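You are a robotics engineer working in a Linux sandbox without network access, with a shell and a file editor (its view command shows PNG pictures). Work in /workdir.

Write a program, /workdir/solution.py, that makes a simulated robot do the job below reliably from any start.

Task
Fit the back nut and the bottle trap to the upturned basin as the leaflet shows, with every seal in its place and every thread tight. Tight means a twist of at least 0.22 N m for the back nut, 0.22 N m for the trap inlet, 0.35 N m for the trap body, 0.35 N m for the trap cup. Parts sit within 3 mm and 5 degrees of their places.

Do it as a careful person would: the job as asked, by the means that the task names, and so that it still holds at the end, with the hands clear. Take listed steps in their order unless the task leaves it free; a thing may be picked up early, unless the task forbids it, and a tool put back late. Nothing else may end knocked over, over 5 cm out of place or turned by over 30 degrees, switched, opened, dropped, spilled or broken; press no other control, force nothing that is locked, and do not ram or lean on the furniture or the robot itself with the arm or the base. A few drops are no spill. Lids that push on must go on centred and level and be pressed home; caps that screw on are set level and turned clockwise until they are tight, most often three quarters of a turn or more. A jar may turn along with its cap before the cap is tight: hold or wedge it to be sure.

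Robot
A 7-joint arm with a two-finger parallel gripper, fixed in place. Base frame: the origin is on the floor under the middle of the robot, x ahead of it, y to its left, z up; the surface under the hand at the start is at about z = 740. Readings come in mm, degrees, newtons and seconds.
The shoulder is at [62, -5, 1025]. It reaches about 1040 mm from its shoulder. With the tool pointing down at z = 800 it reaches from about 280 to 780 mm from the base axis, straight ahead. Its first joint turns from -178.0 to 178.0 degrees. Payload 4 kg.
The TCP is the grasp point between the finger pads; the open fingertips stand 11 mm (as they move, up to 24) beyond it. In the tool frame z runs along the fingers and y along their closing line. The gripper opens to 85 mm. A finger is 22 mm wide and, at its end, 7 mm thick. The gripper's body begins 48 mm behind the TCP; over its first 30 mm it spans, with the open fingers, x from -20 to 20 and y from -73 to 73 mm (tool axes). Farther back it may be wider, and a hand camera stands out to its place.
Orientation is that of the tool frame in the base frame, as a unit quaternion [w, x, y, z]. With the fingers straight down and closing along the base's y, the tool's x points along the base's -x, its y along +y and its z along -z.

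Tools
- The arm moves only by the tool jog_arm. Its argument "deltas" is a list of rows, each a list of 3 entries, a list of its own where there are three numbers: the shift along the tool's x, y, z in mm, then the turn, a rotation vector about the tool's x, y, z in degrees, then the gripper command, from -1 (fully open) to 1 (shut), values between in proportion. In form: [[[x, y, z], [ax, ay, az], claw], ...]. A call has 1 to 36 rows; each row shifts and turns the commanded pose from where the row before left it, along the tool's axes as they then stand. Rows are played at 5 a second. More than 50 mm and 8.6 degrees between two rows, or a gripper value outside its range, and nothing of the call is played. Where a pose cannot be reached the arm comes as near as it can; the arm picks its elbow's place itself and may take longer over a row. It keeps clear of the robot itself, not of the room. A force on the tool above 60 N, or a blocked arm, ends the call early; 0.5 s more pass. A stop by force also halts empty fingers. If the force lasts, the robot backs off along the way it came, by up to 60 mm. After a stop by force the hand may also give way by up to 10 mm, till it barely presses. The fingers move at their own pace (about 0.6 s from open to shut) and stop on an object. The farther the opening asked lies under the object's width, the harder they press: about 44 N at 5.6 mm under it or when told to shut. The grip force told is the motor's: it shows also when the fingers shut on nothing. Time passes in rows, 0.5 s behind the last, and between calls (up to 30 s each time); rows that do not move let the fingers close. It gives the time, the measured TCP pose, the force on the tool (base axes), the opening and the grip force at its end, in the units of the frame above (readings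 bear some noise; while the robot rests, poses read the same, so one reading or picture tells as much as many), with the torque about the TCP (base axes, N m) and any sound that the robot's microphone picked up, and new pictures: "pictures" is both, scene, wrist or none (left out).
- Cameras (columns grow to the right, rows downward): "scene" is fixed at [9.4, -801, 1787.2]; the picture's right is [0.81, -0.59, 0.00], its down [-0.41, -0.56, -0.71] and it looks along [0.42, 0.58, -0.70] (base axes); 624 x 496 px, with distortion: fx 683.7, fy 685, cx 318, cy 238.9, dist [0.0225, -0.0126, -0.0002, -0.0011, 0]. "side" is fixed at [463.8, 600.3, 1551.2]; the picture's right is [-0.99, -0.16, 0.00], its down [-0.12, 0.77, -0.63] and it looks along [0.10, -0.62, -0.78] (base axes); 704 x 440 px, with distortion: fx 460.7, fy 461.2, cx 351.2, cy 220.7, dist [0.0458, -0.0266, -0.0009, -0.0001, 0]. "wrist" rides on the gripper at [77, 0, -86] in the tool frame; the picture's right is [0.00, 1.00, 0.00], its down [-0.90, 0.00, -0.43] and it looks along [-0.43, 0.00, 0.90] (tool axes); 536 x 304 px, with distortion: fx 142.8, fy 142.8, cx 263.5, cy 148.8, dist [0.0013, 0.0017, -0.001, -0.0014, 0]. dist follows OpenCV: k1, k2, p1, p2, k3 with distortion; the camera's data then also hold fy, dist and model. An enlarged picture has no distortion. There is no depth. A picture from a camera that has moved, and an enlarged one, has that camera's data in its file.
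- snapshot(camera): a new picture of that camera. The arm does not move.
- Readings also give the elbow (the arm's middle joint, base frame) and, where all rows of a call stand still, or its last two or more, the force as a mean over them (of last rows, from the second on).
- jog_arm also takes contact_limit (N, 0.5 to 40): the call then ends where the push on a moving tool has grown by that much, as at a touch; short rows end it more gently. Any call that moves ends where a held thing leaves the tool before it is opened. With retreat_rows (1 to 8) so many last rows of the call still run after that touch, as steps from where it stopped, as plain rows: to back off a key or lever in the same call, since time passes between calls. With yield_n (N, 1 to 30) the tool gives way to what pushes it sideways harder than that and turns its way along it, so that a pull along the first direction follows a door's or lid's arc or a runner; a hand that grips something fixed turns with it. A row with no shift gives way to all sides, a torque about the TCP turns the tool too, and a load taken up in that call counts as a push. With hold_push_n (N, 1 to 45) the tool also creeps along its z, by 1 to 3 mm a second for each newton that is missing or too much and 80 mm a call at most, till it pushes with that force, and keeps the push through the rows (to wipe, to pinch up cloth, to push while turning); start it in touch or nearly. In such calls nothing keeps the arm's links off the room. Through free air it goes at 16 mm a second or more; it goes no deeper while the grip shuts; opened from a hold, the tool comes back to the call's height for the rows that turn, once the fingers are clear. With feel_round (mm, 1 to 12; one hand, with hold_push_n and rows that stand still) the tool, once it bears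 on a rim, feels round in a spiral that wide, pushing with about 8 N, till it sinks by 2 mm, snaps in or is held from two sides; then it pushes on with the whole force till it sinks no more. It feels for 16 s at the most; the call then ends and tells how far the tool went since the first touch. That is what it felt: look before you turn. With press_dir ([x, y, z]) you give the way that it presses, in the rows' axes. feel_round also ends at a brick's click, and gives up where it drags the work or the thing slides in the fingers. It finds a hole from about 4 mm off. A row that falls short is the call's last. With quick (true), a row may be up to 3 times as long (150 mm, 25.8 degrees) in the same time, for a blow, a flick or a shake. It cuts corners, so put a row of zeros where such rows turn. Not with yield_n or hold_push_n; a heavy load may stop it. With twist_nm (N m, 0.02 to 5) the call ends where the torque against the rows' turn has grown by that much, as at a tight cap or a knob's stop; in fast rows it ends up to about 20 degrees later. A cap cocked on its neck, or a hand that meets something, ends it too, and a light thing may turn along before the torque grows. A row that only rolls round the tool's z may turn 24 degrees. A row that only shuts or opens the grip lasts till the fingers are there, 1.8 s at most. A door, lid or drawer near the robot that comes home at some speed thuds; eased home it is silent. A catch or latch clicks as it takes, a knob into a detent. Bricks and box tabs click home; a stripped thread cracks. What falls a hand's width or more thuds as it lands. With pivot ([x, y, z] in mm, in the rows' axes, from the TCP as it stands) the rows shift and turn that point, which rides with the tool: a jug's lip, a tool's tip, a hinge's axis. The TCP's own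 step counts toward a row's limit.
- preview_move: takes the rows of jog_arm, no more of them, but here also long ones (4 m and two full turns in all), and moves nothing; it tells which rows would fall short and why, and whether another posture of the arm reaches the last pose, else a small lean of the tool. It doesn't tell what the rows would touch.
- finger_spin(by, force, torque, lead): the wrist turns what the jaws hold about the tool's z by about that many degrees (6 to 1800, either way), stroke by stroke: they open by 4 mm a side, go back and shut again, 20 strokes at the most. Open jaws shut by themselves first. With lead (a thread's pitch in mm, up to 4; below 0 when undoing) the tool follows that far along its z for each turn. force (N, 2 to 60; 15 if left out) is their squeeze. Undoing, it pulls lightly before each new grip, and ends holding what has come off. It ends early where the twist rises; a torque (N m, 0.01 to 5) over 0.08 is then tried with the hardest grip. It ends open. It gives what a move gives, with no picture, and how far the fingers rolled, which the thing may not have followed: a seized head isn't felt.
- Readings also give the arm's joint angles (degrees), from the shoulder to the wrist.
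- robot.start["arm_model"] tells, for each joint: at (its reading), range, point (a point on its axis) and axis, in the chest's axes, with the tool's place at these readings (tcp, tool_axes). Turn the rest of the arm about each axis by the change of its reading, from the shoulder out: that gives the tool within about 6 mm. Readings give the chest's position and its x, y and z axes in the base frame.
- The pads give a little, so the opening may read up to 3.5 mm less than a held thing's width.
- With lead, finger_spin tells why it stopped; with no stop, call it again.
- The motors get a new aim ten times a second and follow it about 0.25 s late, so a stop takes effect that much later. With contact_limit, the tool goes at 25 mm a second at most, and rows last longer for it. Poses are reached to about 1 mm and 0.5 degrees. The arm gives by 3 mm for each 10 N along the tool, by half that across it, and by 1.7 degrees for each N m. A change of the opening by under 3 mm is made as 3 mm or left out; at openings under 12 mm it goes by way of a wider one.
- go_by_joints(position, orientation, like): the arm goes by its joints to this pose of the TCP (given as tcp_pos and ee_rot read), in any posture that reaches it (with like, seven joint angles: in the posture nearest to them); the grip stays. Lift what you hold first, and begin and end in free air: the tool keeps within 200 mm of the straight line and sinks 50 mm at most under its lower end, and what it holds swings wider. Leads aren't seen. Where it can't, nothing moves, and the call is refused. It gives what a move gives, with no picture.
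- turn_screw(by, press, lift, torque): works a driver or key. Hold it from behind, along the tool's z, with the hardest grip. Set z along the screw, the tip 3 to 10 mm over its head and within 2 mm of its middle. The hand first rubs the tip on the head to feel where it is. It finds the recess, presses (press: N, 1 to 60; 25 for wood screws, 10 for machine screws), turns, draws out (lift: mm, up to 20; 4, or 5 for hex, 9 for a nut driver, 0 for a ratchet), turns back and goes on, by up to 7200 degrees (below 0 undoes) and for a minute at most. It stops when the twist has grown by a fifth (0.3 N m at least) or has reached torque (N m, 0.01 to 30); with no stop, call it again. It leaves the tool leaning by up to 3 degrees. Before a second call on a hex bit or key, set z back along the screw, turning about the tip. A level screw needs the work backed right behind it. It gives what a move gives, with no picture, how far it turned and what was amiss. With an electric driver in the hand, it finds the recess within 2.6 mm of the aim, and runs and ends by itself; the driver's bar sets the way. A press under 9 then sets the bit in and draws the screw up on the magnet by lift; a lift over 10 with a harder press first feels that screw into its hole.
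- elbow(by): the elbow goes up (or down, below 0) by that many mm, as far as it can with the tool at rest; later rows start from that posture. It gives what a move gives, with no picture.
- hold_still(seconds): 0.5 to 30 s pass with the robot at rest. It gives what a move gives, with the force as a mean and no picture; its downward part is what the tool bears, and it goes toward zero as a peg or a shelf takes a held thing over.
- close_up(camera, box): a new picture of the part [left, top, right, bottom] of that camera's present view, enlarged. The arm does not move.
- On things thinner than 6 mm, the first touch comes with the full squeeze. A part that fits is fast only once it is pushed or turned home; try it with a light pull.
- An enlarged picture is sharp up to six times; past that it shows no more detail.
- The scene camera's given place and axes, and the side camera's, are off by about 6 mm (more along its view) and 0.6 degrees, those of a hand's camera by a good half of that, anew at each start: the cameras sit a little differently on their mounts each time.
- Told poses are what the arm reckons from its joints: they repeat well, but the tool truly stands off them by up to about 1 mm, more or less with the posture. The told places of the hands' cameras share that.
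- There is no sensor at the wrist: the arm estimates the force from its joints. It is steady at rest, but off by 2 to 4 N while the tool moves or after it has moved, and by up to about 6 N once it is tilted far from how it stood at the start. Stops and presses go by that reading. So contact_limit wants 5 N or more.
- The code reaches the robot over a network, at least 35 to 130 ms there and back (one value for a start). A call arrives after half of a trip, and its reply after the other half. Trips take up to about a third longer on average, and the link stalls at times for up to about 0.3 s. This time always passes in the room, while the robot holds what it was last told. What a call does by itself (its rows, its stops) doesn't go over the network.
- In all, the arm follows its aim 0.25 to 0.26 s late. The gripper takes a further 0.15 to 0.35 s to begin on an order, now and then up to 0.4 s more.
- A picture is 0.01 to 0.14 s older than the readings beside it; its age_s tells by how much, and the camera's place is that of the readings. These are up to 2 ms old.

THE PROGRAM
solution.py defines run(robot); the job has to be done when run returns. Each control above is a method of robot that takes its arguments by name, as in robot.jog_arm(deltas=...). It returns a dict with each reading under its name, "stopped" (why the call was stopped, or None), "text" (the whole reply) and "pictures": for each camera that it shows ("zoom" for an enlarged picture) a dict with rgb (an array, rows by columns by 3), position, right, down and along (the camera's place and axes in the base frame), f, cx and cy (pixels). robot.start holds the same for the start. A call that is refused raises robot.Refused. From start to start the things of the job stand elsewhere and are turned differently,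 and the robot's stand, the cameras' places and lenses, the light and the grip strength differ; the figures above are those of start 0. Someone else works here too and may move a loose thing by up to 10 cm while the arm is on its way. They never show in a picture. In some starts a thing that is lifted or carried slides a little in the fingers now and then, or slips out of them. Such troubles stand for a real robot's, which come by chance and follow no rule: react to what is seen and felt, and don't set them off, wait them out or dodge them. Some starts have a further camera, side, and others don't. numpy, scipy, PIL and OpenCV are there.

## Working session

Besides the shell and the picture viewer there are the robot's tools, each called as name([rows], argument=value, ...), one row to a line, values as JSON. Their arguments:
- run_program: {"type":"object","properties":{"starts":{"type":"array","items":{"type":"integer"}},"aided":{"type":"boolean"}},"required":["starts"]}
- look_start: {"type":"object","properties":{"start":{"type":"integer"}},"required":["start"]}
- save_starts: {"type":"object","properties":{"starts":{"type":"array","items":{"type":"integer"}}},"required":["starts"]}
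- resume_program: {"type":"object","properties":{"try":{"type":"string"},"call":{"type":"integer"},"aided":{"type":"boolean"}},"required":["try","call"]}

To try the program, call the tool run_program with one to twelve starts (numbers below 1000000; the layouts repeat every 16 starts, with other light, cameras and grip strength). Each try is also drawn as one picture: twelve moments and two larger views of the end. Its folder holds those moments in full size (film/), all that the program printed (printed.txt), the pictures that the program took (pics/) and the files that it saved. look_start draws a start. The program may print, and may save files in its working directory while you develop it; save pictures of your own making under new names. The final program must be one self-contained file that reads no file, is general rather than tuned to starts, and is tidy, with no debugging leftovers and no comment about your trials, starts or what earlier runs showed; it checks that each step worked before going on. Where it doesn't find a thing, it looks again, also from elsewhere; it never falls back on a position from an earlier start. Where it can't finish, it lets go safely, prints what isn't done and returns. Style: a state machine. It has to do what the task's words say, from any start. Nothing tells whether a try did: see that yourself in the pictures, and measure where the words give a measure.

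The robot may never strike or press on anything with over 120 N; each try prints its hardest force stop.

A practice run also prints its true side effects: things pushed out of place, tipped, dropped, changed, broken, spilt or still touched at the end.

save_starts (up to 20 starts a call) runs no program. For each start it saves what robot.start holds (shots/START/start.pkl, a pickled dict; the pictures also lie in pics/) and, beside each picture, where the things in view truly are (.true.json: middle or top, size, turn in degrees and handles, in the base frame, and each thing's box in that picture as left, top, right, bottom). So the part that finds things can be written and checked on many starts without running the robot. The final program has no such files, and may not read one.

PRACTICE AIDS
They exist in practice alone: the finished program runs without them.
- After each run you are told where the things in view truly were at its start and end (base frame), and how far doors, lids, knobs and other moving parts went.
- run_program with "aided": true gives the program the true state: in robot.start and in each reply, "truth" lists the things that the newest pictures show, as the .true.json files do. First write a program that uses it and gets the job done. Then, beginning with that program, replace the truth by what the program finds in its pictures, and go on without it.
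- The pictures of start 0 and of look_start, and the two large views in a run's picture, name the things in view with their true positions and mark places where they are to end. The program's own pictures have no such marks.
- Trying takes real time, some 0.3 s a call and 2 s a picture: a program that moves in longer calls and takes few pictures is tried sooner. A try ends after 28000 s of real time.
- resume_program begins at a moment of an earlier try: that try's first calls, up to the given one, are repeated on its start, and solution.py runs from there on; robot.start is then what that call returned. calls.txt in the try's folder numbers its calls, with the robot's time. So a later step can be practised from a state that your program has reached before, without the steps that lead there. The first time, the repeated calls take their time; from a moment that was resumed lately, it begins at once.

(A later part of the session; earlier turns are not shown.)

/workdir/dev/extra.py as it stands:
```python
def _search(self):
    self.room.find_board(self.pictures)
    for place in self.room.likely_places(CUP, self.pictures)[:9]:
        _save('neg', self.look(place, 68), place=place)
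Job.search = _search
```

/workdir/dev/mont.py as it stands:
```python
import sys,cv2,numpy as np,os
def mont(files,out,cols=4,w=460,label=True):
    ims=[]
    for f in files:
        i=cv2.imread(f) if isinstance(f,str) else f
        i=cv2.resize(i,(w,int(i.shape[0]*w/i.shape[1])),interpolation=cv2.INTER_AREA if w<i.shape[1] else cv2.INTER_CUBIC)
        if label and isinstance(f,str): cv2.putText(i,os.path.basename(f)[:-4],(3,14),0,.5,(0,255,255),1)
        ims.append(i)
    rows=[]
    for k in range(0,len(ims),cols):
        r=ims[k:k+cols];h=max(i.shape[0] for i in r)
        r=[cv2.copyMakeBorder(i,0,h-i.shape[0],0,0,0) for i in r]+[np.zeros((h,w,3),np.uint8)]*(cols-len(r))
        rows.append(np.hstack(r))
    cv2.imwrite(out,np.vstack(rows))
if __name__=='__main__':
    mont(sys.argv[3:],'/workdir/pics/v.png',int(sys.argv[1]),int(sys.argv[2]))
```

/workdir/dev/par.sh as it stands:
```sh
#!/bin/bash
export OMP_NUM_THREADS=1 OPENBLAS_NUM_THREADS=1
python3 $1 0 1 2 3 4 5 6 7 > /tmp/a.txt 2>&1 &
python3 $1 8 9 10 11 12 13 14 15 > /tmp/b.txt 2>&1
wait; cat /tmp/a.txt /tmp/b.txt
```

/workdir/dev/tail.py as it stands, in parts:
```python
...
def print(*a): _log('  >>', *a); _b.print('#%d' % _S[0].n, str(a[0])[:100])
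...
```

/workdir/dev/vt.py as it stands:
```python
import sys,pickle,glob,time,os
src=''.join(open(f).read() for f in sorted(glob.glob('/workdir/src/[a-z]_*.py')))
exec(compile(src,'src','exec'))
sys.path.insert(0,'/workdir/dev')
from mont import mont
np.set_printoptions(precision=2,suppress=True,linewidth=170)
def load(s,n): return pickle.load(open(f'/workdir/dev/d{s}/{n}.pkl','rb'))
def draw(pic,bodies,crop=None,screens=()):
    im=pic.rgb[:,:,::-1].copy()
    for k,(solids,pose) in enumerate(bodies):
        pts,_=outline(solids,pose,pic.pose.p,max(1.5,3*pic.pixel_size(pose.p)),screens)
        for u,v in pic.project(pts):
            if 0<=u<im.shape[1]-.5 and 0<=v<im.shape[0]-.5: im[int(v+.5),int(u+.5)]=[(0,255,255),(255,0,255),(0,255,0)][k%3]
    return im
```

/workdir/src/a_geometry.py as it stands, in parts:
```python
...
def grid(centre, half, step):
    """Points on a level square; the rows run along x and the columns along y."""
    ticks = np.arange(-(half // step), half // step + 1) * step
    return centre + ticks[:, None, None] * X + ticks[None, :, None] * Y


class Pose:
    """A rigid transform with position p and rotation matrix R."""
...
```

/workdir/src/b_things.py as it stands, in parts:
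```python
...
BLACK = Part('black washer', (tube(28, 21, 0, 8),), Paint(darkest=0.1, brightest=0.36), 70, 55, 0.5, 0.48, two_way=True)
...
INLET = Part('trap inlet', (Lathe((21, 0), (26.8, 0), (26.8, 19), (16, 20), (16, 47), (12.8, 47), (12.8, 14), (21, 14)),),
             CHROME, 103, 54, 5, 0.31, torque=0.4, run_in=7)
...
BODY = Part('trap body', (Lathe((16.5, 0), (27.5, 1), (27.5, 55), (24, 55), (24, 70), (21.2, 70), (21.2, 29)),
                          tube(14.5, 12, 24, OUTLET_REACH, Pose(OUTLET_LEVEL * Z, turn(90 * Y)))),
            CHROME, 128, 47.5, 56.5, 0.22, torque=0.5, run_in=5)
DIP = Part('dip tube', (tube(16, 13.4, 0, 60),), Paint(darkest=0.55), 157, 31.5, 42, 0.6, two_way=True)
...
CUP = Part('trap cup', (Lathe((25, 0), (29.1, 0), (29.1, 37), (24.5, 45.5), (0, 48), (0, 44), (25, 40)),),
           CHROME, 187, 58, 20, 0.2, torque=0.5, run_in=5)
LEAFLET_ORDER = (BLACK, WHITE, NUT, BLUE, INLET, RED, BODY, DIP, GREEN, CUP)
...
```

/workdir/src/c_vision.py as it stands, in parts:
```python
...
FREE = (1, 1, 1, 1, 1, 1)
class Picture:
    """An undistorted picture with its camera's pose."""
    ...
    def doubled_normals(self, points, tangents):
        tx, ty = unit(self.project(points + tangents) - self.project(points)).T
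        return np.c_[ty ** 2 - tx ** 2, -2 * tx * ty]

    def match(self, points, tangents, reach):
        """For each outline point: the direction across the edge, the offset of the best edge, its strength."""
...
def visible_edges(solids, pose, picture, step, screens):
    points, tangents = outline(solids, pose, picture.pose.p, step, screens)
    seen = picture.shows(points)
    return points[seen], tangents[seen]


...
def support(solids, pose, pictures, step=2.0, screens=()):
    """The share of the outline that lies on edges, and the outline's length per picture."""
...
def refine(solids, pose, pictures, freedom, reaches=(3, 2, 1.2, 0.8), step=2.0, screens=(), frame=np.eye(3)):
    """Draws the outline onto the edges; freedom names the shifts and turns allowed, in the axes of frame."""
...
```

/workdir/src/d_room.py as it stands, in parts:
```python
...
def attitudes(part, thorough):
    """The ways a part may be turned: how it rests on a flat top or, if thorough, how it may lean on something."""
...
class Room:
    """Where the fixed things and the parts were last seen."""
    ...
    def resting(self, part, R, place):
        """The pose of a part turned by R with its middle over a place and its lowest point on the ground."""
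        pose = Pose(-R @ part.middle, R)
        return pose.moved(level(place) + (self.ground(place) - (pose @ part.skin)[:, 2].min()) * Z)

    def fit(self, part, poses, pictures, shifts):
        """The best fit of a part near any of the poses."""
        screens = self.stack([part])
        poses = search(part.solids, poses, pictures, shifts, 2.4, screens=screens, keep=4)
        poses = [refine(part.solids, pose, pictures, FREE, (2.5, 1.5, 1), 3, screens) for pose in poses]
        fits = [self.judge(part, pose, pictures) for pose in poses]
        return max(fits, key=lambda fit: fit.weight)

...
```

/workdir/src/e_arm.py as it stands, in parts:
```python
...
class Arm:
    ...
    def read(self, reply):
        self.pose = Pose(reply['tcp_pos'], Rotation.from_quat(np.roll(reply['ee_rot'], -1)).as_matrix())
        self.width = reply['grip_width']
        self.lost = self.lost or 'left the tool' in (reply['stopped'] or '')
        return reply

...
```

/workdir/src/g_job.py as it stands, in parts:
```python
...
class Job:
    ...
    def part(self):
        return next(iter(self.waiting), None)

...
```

run_program(starts=[17,20,22,24,26,29], aided=true)

```text
start 17: the program ran to its end; ended at 222 s after 119 calls; force stops 0; side effects: none; picture: runs/031_start17/film.png
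truly, at the start (base frame, mm): thick black washer middle [533.0, 165.0, 764.0], turned -84.0 degrees; white washer middle [612.0, 274.0, 762.0], turned -84.0 degrees; blue seal middle [720.0, 38.0, 745.0], turned 149.0 degrees; red seal middle [522.0, 264.0, 762.0], turned -84.0 degrees; dip tube middle [453.0, -228.0, 770.0], turned 159.0 degrees; green seal middle [712.0, 183.0, 762.0], turned -84.0 degrees; back nut middle [416.0, 210.0, 747.0], turned -3.0 degrees; trap inlet middle [701.0, -366.0, 763.0], turned -91.0 degrees; trap body middle [510.0, -432.0, 767.0], turned -160.0 degrees; trap cup middle [738.0, -524.0, 764.0], turned -106.0 degrees; seal board middle [617.0, 224.0, 751.0], turned -84.0 degrees
truly, at the end (base frame, mm): thick black washer middle [533.0, 165.0, 764.0], turned -84.0 degrees; white washer middle [612.0, 274.0, 762.0], turned -84.0 degrees; blue seal middle [720.0, 38.0, 745.0], turned 149.0 degrees; red seal middle [522.0, 264.0, 762.0], turned -84.0 degrees; dip tube middle [453.0, -228.0, 770.0], turned 159.0 degrees; green seal middle [712.0, 183.0, 762.0], turned -84.0 degrees; back nut middle [416.0, 210.0, 747.0], turned -3.0 degrees; trap inlet middle [701.0, -366.0, 763.0], turned -91.0 degrees; trap body middle [510.0, -432.0, 767.0], turned -160.0 degrees; trap cup middle [738.0, -524.0, 764.0], turned -106.0 degrees; seal board middle [617.0, 224.0, 751.0], turned -84.0 degrees
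#32 black washer: calibrate: the views of the waste stub do not agree
calls 119 clock 221 cpu 39

start 20: the program ran to its end; ended at 132 s after 80 calls; force stops 0; side effects: none; picture: runs/031_start20/film.png
truly, at the start (base frame, mm): thick black washer middle [492.0, 147.0, 764.0], turned -100.0 degrees; white washer middle [597.0, 230.0, 762.0], turned -100.0 degrees; blue seal middle [678.0, 33.0, 745.0], turned 85.0 degrees; red seal middle [509.0, 246.0, 762.0], turned -100.0 degrees; dip tube middle [419.0, -333.0, 770.0], turned -128.0 degrees; green seal middle [669.0, 117.0, 762.0], turned -100.0 degrees; back nut middle [724.0, 262.0, 755.0], turned 134.0 degrees; trap inlet middle [449.0, -252.0, 763.0], turned -152.0 degrees; trap body middle [517.0, -445.0, 767.0], turned -163.0 degrees; trap cup middle [613.0, -337.0, 764.0], turned 76.0 degrees; seal board middle [589.0, 181.0, 751.0], turned -100.0 degrees
truly, at the end (base frame, mm): thick black washer middle [492.0, 147.0, 764.0], turned -100.0 degrees; white washer middle [597.0, 230.0, 762.0], turned -100.0 degrees; blue seal middle [678.0, 33.0, 745.0], turned 85.0 degrees; red seal middle [509.0, 246.0, 762.0], turned -100.0 degrees; dip tube middle [419.0, -333.0, 770.0], turned -128.0 degrees; green seal middle [669.0, 117.0, 762.0], turned -100.0 degrees; back nut middle [724.0, 262.0, 755.0], turned 134.0 degrees; trap inlet middle [449.0, -252.0, 763.0], turned -152.0 degrees; trap body middle [517.0, -445.0, 767.0], turned -163.0 degrees; trap cup middle [613.0, -337.0, 764.0], turned 76.0 degrees; seal board middle [589.0, 181.0, 751.0], turned -100.0 degrees
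calls 80 clock 132 cpu 27

start 22: the program ran to its end; ended at 148 s after 85 calls; force stops 0; side effects: none; picture: runs/031_start22/film.png
truly, at the start (base frame, mm): thick black washer middle [533.0, 189.0, 764.0], turned -83.0 degrees; white washer middle [610.0, 300.0, 762.0], turned -83.0 degrees; blue seal middle [659.0, 114.0, 745.0], turned 171.0 degrees; red seal middle [521.0, 288.0, 762.0], turned -83.0 degrees; dip tube middle [672.0, -233.0, 770.0], turned -178.0 degrees; green seal middle [712.0, 212.0, 762.0], turned -83.0 degrees; back nut middle [587.0, 108.0, 747.0], turned 179.0 degrees; trap inlet middle [617.0, -505.0, 763.0], turned -179.0 degrees; trap body middle [528.0, -372.0, 767.0], turned -171.0 degrees; trap cup middle [904.0, -280.0, 764.0], turned -36.0 degrees
truly, at the end (base frame, mm): thick black washer middle [533.0, 189.0, 764.0], turned -83.0 degrees; white washer middle [610.0, 300.0, 762.0], turned -83.0 degrees; blue seal middle [659.0, 114.0, 745.0], turned 171.0 degrees; red seal middle [521.0, 288.0, 762.0], turned -83.0 degrees; dip tube middle [672.0, -233.0, 770.0], turned -178.0 degrees; green seal middle [712.0, 212.0, 762.0], turned -83.0 degrees; back nut middle [587.0, 108.0, 747.0], turned 179.0 degrees; trap inlet middle [617.0, -505.0, 763.0], turned -179.0 degrees; trap body middle [528.0, -372.0, 767.0], turned -171.0 degrees; trap cup middle [904.0, -280.0, 764.0], turned -36.0 degrees; seal board middle [616.0, 250.0, 751.0], turned -83.0 degrees
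calls 85 clock 148 cpu 28

start 24: the program ran to its end; ended at 142 s after 83 calls; force stops 0; side effects: none; picture: runs/031_start24/film.png
truly, at the start (base frame, mm): thick black washer middle [511.0, 161.0, 764.0], turned -79.0 degrees; white washer middle [580.0, 276.0, 762.0], turned -79.0 degrees; blue seal middle [479.0, 73.0, 745.0], turned -32.0 degrees; red seal middle [492.0, 259.0, 762.0], turned -79.0 degrees; dip tube middle [674.0, -319.0, 770.0], turned -59.0 degrees; green seal middle [688.0, 195.0, 762.0], turned -79.0 degrees; back nut middle [613.0, 420.0, 747.0], turned 38.0 degrees; trap inlet middle [622.0, -230.0, 763.0], turned 82.0 degrees; trap body middle [541.0, -322.0, 767.0], turned 86.0 degrees; trap cup middle [752.0, -390.0, 764.0], turned 84.0 degrees
truly, at the end (base frame, mm): thick black washer middle [511.0, 161.0, 764.0], turned -79.0 degrees; white washer middle [580.0, 276.0, 762.0], turned -79.0 degrees; blue seal middle [479.0, 73.0, 745.0], turned -32.0 degrees; red seal middle [492.0, 259.0, 762.0], turned -79.0 degrees; dip tube middle [674.0, -319.0, 770.0], turned -59.0 degrees; green seal middle [688.0, 195.0, 762.0], turned -79.0 degrees; back nut middle [613.0, 420.0, 747.0], turned 38.0 degrees; trap inlet middle [622.0, -230.0, 763.0], turned 82.0 degrees; trap body middle [541.0, -322.0, 767.0], turned 86.0 degrees; trap cup middle [752.0, -390.0, 764.0], turned 84.0 degrees
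calls 83 clock 142 cpu 28

start 26: the program ran to its end; ended at 151 s after 83 calls; force stops 0; side effects: none; picture: runs/031_start26/film.png
truly, at the start (base frame, mm): thick black washer middle [449.0, 171.0, 764.0], turned -100.0 degrees; white washer middle [555.0, 255.0, 762.0], turned -100.0 degrees; blue seal middle [450.0, 12.0, 745.0], turned -148.0 degrees; red seal middle [466.0, 270.0, 762.0], turned -100.0 degrees; dip tube middle [668.0, -401.0, 770.0], turned 3.0 degrees; green seal middle [627.0, 141.0, 762.0], turned -100.0 degrees; back nut middle [708.0, 218.0, 754.0], turned 31.0 degrees; trap inlet middle [485.0, -385.0, 763.0], turned 157.0 degrees; trap body middle [671.0, -492.0, 767.0], turned -94.0 degrees; trap cup middle [601.0, -322.0, 764.0], turned 169.0 degrees; seal board middle [547.0, 206.0, 751.0], turned -100.0 degrees
truly, at the end (base frame, mm): thick black washer middle [449.0, 171.0, 764.0], turned -100.0 degrees; white washer middle [555.0, 255.0, 762.0], turned -100.0 degrees; blue seal middle [450.0, 12.0, 745.0], turned -148.0 degrees; red seal middle [466.0, 270.0, 762.0], turned -100.0 degrees; dip tube middle [668.0, -401.0, 770.0], turned 3.0 degrees; green seal middle [627.0, 141.0, 762.0], turned -100.0 degrees; back nut middle [708.0, 218.0, 754.0], turned 31.0 degrees; trap inlet middle [485.0, -385.0, 763.0], turned 157.0 degrees; trap body middle [671.0, -492.0, 767.0], turned -94.0 degrees; trap cup middle [601.0, -322.0, 764.0], turned 169.0 degrees; seal board middle [547.0, 206.0, 751.0], turned -100.0 degrees; leaflet middle [882.0, -69.0, 873.0], turned -92.0 degrees
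calls 83 clock 150 cpu 28

start 29: the program ran to its end; ended at 163 s after 86 calls; force stops 0; side effects: none; picture: runs/031_start29/film.png
truly, at the start (base frame, mm): thick black washer middle [484.0, 77.0, 764.0], turned -86.0 degrees; white washer middle [566.0, 184.0, 762.0], turned -86.0 degrees; blue seal middle [490.0, 284.0, 745.0], turned 96.0 degrees; red seal middle [477.0, 177.0, 762.0], turned -86.0 degrees; dip tube middle [627.0, -290.0, 770.0], turned -141.0 degrees; green seal middle [664.0, 91.0, 762.0], turned -86.0 degrees; back nut middle [721.0, 324.0, 747.0], turned 135.0 degrees; trap inlet middle [491.0, -83.0, 763.0], turned -65.0 degrees; trap body middle [660.0, -375.0, 767.0], turned -179.0 degrees; trap cup middle [461.0, -174.0, 764.0], turned -178.0 degrees; seal board middle [570.0, 134.0, 751.0], turned -86.0 degrees
truly, at the end (base frame, mm): thick black washer middle [484.0, 77.0, 764.0], turned -86.0 degrees; white washer middle [566.0, 184.0, 762.0], turned -86.0 degrees; blue seal middle [490.0, 284.0, 745.0], turned 96.0 degrees; red seal middle [477.0, 177.0, 762.0], turned -86.0 degrees; dip tube middle [627.0, -290.0, 770.0], turned -141.0 degrees; green seal middle [664.0, 91.0, 762.0], turned -86.0 degrees; back nut middle [721.0, 324.0, 747.0], turned 135.0 degrees; trap inlet middle [491.0, -83.0, 763.0], turned -65.0 degrees; trap body middle [660.0, -375.0, 767.0], turned -179.0 degrees; trap cup middle [461.0, -174.0, 764.0], turned -178.0 degrees; seal board middle [570.0, 134.0, 751.0], turned -86.0 degrees
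calls 86 clock 163 cpu 29
```

```bash
cd /workdir; rm dev/extra.py; for s in 17 20 22 24 26 29; do dev/lg 031_start$s | grep -E "cal |feel|>>"; done
cat >> dev/vt.py <<'EOF'
PART={p.name:p for p in LEAFLET_ORDER}
def zload(f):
    d=pickle.load(open(f,'rb')); dec=lambda q: q and Pose(*q); r=Room(); q=d['room']
    r.table,r.white,r.basin,r.leaflet,r.board=q['table'],q['white'],dec(q['basin']),dec(q['leaflet']),dec(q['board'])
    r.loose={PART[k]:dec(v) for k,v in q['loose'].items()}; r.fitted={PART[k]:dec(v) for k,v in q['fitted'].items()}
    for k in ('pose','tool','expected','before'):
        if k in d: d[k]=dec(d[k])
    d['part']=PART.get(d['part'])
    return d,r,[Picture(p) for p in d['pics']]
def tname(p): return 'thick black washer' if p is BLACK else p.name
EOF
cat > dev/t27.py <<'EOF'
exec(open('/workdir/dev/vt.py').read())
def balanced(part,pose,P):
    out=[]
    for p in P:
        pts,tan=visible_edges(part.solids,pose,p,2,())
        if len(pts)<5: out+= [0]*4; continue
        st=p.match(pts,tan,.45)[2]**2; n=p.doubled_normals(pts,tan); b=np.rint(np.arctan2(n[:,1],n[:,0])*2/np.pi).astype(int)%4
        out+=[st[b==k].mean() for k in range(4) if (b==k).sum()>3]
    return np.exp(np.mean(np.log(np.array(out)+.02)))-.02
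files=sorted(glob.glob('/workdir/runs/031_*/z*neg.pkl'))[int(sys.argv[1])>0::2]
for f in files:
    d,r,P=zload(f); T=d['truth']; k=min(T,key=lambda k:np.hypot(*(d['place']-T[k]['centre'])[:2])); dist=np.hypot(*(d['place']-T[k]['centre'])[:2])
    if len(P)<3: print(f[-22:-8],'views',len(P)); continue
    o=''
    for th in (False,True):
        if th and dist<35 and k.startswith(('trap','dip')): break
        sh=grid(np.zeros(3),29,2.4)
        b=max((r.fit(p,[r.resting(p,R,d['place']) for R in attitudes(p,th)],P[:2],sh) for p in (DIP,CUP,INLET,BODY)),key=lambda x:x.weight)
        q=refine(b.part.solids,b.pose,P,FREE,(1.5,1,.8))
        o+=' | %s t%d z%+d sh %.2f hold %.2f all %.2f bal %.2f'%(b.part.name[-4:],b.pose.tilt,(q@b.part.skin)[:,2].min()-740,b.share,support(b.part.solids,b.pose,P[2:])[0],support(b.part.solids,q,P)[0],balanced(b.part,q,P))
    print(f[-19:-8],(k[-5:] if dist<35 else 'NONE '),o,flush=True)
EOF
dev/par.sh dev/t27.py | sort -k2,2
```

```text
    cal 7 [ 619.3 -100.2  854.7] [-0.7  1.7 -8. ] [-0.3  0.  -0.2] 1.01
    feel left [-0.3  0.1 -9.8]
    cal 7 [ 619.3 -100.2  854.5] [-0.7  1.6 -7.8] [-0.3  0.  -0.2] 1.02
  >> black washer: calibrate: the views of the waste stub do not agree
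    cal 7 [ 619.2 -100.2  854.7] [-0.5  3.  -8.1] [ 0.  -0.1 -0.2] 0.13
    feel left [ -0.2  -0.  -10.1]
    cal 7 [ 619.2 -100.2  854.8] [-0.5  3.1 -8.2] [ 0.  -0.1 -0.2] 0.13
    cal 7 [ 617.6 -149.5  854.7] [-0.9 -0.8  5.3] [-0.2  0.1  0.3] 0.18
    feel left [ -0.5  -0.4 -10.6]
    cal 7 [ 617.6 -149.5  855.3] [-1.  -0.5  4.8] [-0.2  0.1  0.3] 0.18
    cal 7 [718.1 -49.4 854.7] [-0.6  1.   1. ] [ 0.1  0.2 -0.1] 0.13
    feel left [  0.2   0.8 -10. ]
    cal 7 [718.1 -49.4 854.6] [-0.6  0.9  1.1] [ 0.1  0.2 -0.1] 0.13
    cal 7 [668.3   0.4 854.7] [1.6 0.4 1.9] [ 0.  -0.3 -0.2] 0.21
    feel left [-0.5 -0.3 -9.8]
    cal 7 [668.3   0.4 854.5] [1.6 0.4 2.1] [ 0.  -0.3 -0.2] 0.21
    cal 7 [ 620.  -102.1  854.7] [ 0.8 -0.6  4.6] [-0.1 -0.1 -0.1] 0.25
    feel left [ -1.4  -0.4 -11.3]
    cal 7 [ 619.9 -102.1  855.9] [ 0.7 -0.   3.5] [-0.1 -0.  -0.1] 0.27
    cal 7 [667.8 -98.7 854.7] [-0.3 -0.3  0.5] [ 0.2 -0.2  0.3] 0.16
    feel left [-0.3  0.1 -9.9]
    cal 7 [667.8 -98.7 854.6] [-0.3 -0.4  0.6] [ 0.2 -0.2  0.3] 0.16
Still running in the background as job /tmp/bash_jobs.1000/c2176062316f (pid 4787).
```

```bash
tail -n +23 /tmp/bash_jobs.1000/c2176062316f/stdout; cat /tmp/bash_jobs.1000/c2176062316f/stderr
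```

```text
tart17/z002  body  | body t90 z+0 sh 0.29 hold 0.13 all 0.24 bal 0.21
tart20/z003  body  | body t90 z+0 sh 0.33 hold 0.16 all 0.28 bal 0.27
tart22/z002  body  | body t90 z+0 sh 0.28 hold 0.21 all 0.26 bal 0.23
tart24/z003  body  | body t90 z+0 sh 0.30 hold 0.22 all 0.28 bal 0.23
tart26/z004  body  | body t90 z+0 sh 0.27 hold 0.22 all 0.26 bal 0.22
tart29/z003  body  | body t90 z+0 sh 0.27 hold 0.25 all 0.27 bal 0.26
tart20/z006  tube  | tube t0 z+0 sh 0.59 hold 0.63 all 0.61 bal 0.61
tart22/z005  tube  | tube t0 z+0 sh 0.53 hold 0.60 all 0.56 bal 0.55
tart24/z004  tube  | tube t0 z+0 sh 0.65 hold 0.57 all 0.63 bal 0.63
tart26/z006  tube  | tube t0 z+0 sh 0.66 hold 0.67 all 0.67 bal 0.65
tart29/z006  tube  | tube t0 z+0 sh 0.59 hold 0.58 all 0.60 bal 0.59
tart17/z005 NONE   |  cup t89 z+0 sh 0.27 hold 0.02 all 0.19 bal 0.04 | body t90 z+4 sh 0.21 hold 0.01 all 0.14 bal 0.03
tart17/z006 NONE   | body t90 z+1 sh 0.14 hold 0.02 all 0.11 bal 0.03 |  cup t67 z+0 sh 0.25 hold 0.00 all 0.19 bal 0.03
tart17/z008 NONE   |  cup t90 z+3 sh 0.14 hold 0.05 all 0.12 bal 0.03 |  cup t84 z+4 sh 0.12 hold 0.02 all 0.09 bal 0.03
tart17/z009 NONE   |  cup t90 z-1 sh 0.25 hold 0.01 all 0.16 bal 0.03 | tube t61 z+0 sh 0.17 hold 0.02 all 0.12 bal 0.03
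tart17/z010 NONE   |  cup t89 z+1 sh 0.27 hold 0.10 all 0.23 bal 0.04 |  cup t90 z+2 sh 0.21 hold 0.01 all 0.17 bal 0.03
tart20/z007 NONE   |  cup t89 z+0 sh 0.29 hold 0.02 all 0.22 bal 0.04 | body t90 z+0 sh 0.20 hold 0.02 all 0.15 bal 0.04
tart20/z008 NONE   | body t91 z-2 sh 0.13 hold 0.02 all 0.09 bal 0.05 | nlet t92 z-1 sh 0.18 hold 0.01 all 0.13 bal 0.04
tart20/z009 NONE   |  cup t89 z-1 sh 0.35 hold 0.01 all 0.23 bal 0.03 | body t89 z+1 sh 0.20 hold 0.01 all 0.15 bal 0.03
tart22/z007 NONE   |  cup t90 z-2 sh 0.18 hold 0.01 all 0.12 bal 0.02 | tube t101 z+0 sh 0.25 hold 0.00 all 0.17 bal 0.04
tart22/z008 NONE   | nlet t89 z+0 sh 0.16 hold 0.01 all 0.11 bal 0.02 | nlet t90 z+0 sh 0.16 hold 0.01 all 0.11 bal 0.03
tart22/z009 NONE   | tube t91 z+0 sh 0.09 hold 0.05 all 0.08 bal 0.04 |  cup t73 z+0 sh 0.15 hold 0.02 all 0.11 bal 0.04
tart22/z010 NONE   | tube t85 z-1 sh 0.09 hold 0.06 all 0.08 bal 0.04 |  cup t69 z+0 sh 0.17 hold 0.03 all 0.13 bal 0.03
tart24/z007 NONE   |  cup t87 z+0 sh 0.17 hold 0.02 all 0.13 bal 0.03 |  cup t65 z+0 sh 0.34 hold 0.02 all 0.22 bal 0.03
tart24/z008 NONE   |  cup t90 z+1 sh 0.31 hold 0.01 all 0.24 bal 0.03 |  cup t67 z+4 sh 0.33 hold 0.01 all 0.25 bal 0.04
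tart24/z009 NONE   |  cup t90 z-4 sh 0.30 hold 0.01 all 0.21 bal 0.02 | nlet t126 z+1 sh 0.26 hold 0.01 all 0.18 bal 0.04
tart26/z008 NONE   | tube t91 z-2 sh 0.21 hold 0.02 all 0.15 bal 0.07 |  cup t93 z+0 sh 0.19 hold 0.01 all 0.13 bal 0.02
tart26/z010 NONE   | nlet t87 z+0 sh 0.23 hold 0.02 all 0.16 bal 0.03 |  cup t97 z-2 sh 0.24 hold 0.00 all 0.16 bal 0.03
tart29/z007 NONE   | tube t89 z+0 sh 0.19 hold 0.02 all 0.13 bal 0.03 |  cup t104 z+2 sh 0.24 hold 0.02 all 0.17 bal 0.02
tart29/z008 NONE   |  cup t87 z+0 sh 0.19 hold 0.02 all 0.14 bal 0.04 |  cup t67 z+1 sh 0.29 hold 0.01 all 0.22 bal 0.02
tart29/z010 NONE   |  cup t90 z+0 sh 0.13 hold 0.01 all 0.10 bal 0.03 |  cup t95 z+6 sh 0.21 hold 0.00 all 0.14 bal 0.03
tart17/z004 asher  | nlet t178 z-2 sh 0.15 hold 0.08 all 0.13 bal 0.11 | nlet t25 z+1 sh 0.21 hold 0.15 all 0.19 bal 0.17
tart20/z005 asher  |  cup t90 z+0 sh 0.28 hold 0.06 all 0.20 bal 0.05 | nlet t25 z+0 sh 0.22 hold 0.09 all 0.17 bal 0.16
tart22/z006 asher  |  cup t1 z+1 sh 0.20 hold 0.04 all 0.15 bal 0.09 | nlet t25 z-1 sh 0.20 hold 0.07 all 0.17 bal 0.16
tart24/z006 asher  | nlet t177 z-2 sh 0.15 hold 0.09 all 0.13 bal 0.11 | nlet t24 z-1 sh 0.23 hold 0.10 all 0.18 bal 0.18
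tart26/z005 asher  |  cup t2 z+1 sh 0.19 hold 0.04 all 0.14 bal 0.07 | nlet t26 z+2 sh 0.22 hold 0.13 all 0.19 bal 0.17
tart29/z005 asher  | nlet t176 z-3 sh 0.15 hold 0.10 all 0.14 bal 0.12 |  cup t73 z-1 sh 0.28 hold 0.01 all 0.20 bal 0.05
tart17/z003 inlet  | nlet t0 z+0 sh 0.38 hold 0.29 all 0.36 bal 0.35
tart20/z002 inlet  | nlet t0 z+0 sh 0.33 hold 0.32 all 0.33 bal 0.33
tart22/z003 inlet  | nlet t0 z+0 sh 0.33 hold 0.29 all 0.32 bal 0.31
tart24/z002 inlet  | nlet t0 z+0 sh 0.33 hold 0.37 all 0.36 bal 0.34
tart26/z002 inlet  | nlet t0 z+0 sh 0.36 hold 0.31 all 0.34 bal 0.33
tart29/z004 inlet  | nlet t0 z+0 sh 0.36 hold 0.28 all 0.33 bal 0.33
tart17/z007 p cup  |  cup t1 z-3 sh 0.22 hold 0.19 all 0.21 bal 0.19
tart20/z004 p cup  |  cup t2 z+0 sh 0.24 hold 0.17 all 0.22 bal 0.23
tart22/z004 p cup  |  cup t1 z-1 sh 0.22 hold 0.16 all 0.20 bal 0.20
tart24/z005 p cup  |  cup t0 z-1 sh 0.26 hold 0.27 all 0.27 bal 0.27
tart26/z003 p cup  |  cup t0 z+0 sh 0.24 hold 0.16 all 0.23 bal 0.23
tart29/z002 p cup  |  cup t1 z-1 sh 0.21 hold 0.16 all 0.19 bal 0.19
1_start20/z010 views 1
1_start24/z010 views 1
1_start26/z007 views 2
1_start26/z009 views 2
1_start29/z009 views 2
```

```bash
cd /workdir; ls; ls src dev; wc -l src/*
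```

```text
dev
pics
runs
shots
solution.py
src
start0
dev:
build.sh
cal.pkl
d0
d1
d10
d11
d12
d13
d14
d15
d2
d3
d4
d5
d6
d7
d8
d9
e1.py
e10.py
e11.py
e12.py
e13.py
e14.py
e15.py
e16.py
e17.py
e2.py
e20.py
e3.py
e4.py
e5.py
e6.py
e7.py
e8.py
e9.py
lg
lib0.py
lib1.py
mont.py
par.sh
pk.py
rect.py
rectify.py
t1.py
t10.py
t11.py
t12.py
t13.py
t14.py
t15.py
t16.py
t17.py
t18.py
t2.py
t20.py
t21.py
t22.py
t23.py
t24.py
t25.py
t26.py
t27.py
t3.py
tail.py
vt.py

src:
a_geometry.py
b_things.py
c_vision.py
d_room.py
e_arm.py
f_planner.py
g_job.py
  192 src/a_geometry.py
  107 src/b_things.py
  159 src/c_vision.py
  255 src/d_room.py
  182 src/e_arm.py
  258 src/f_planner.py
  382 src/g_job.py
 1535 total
```

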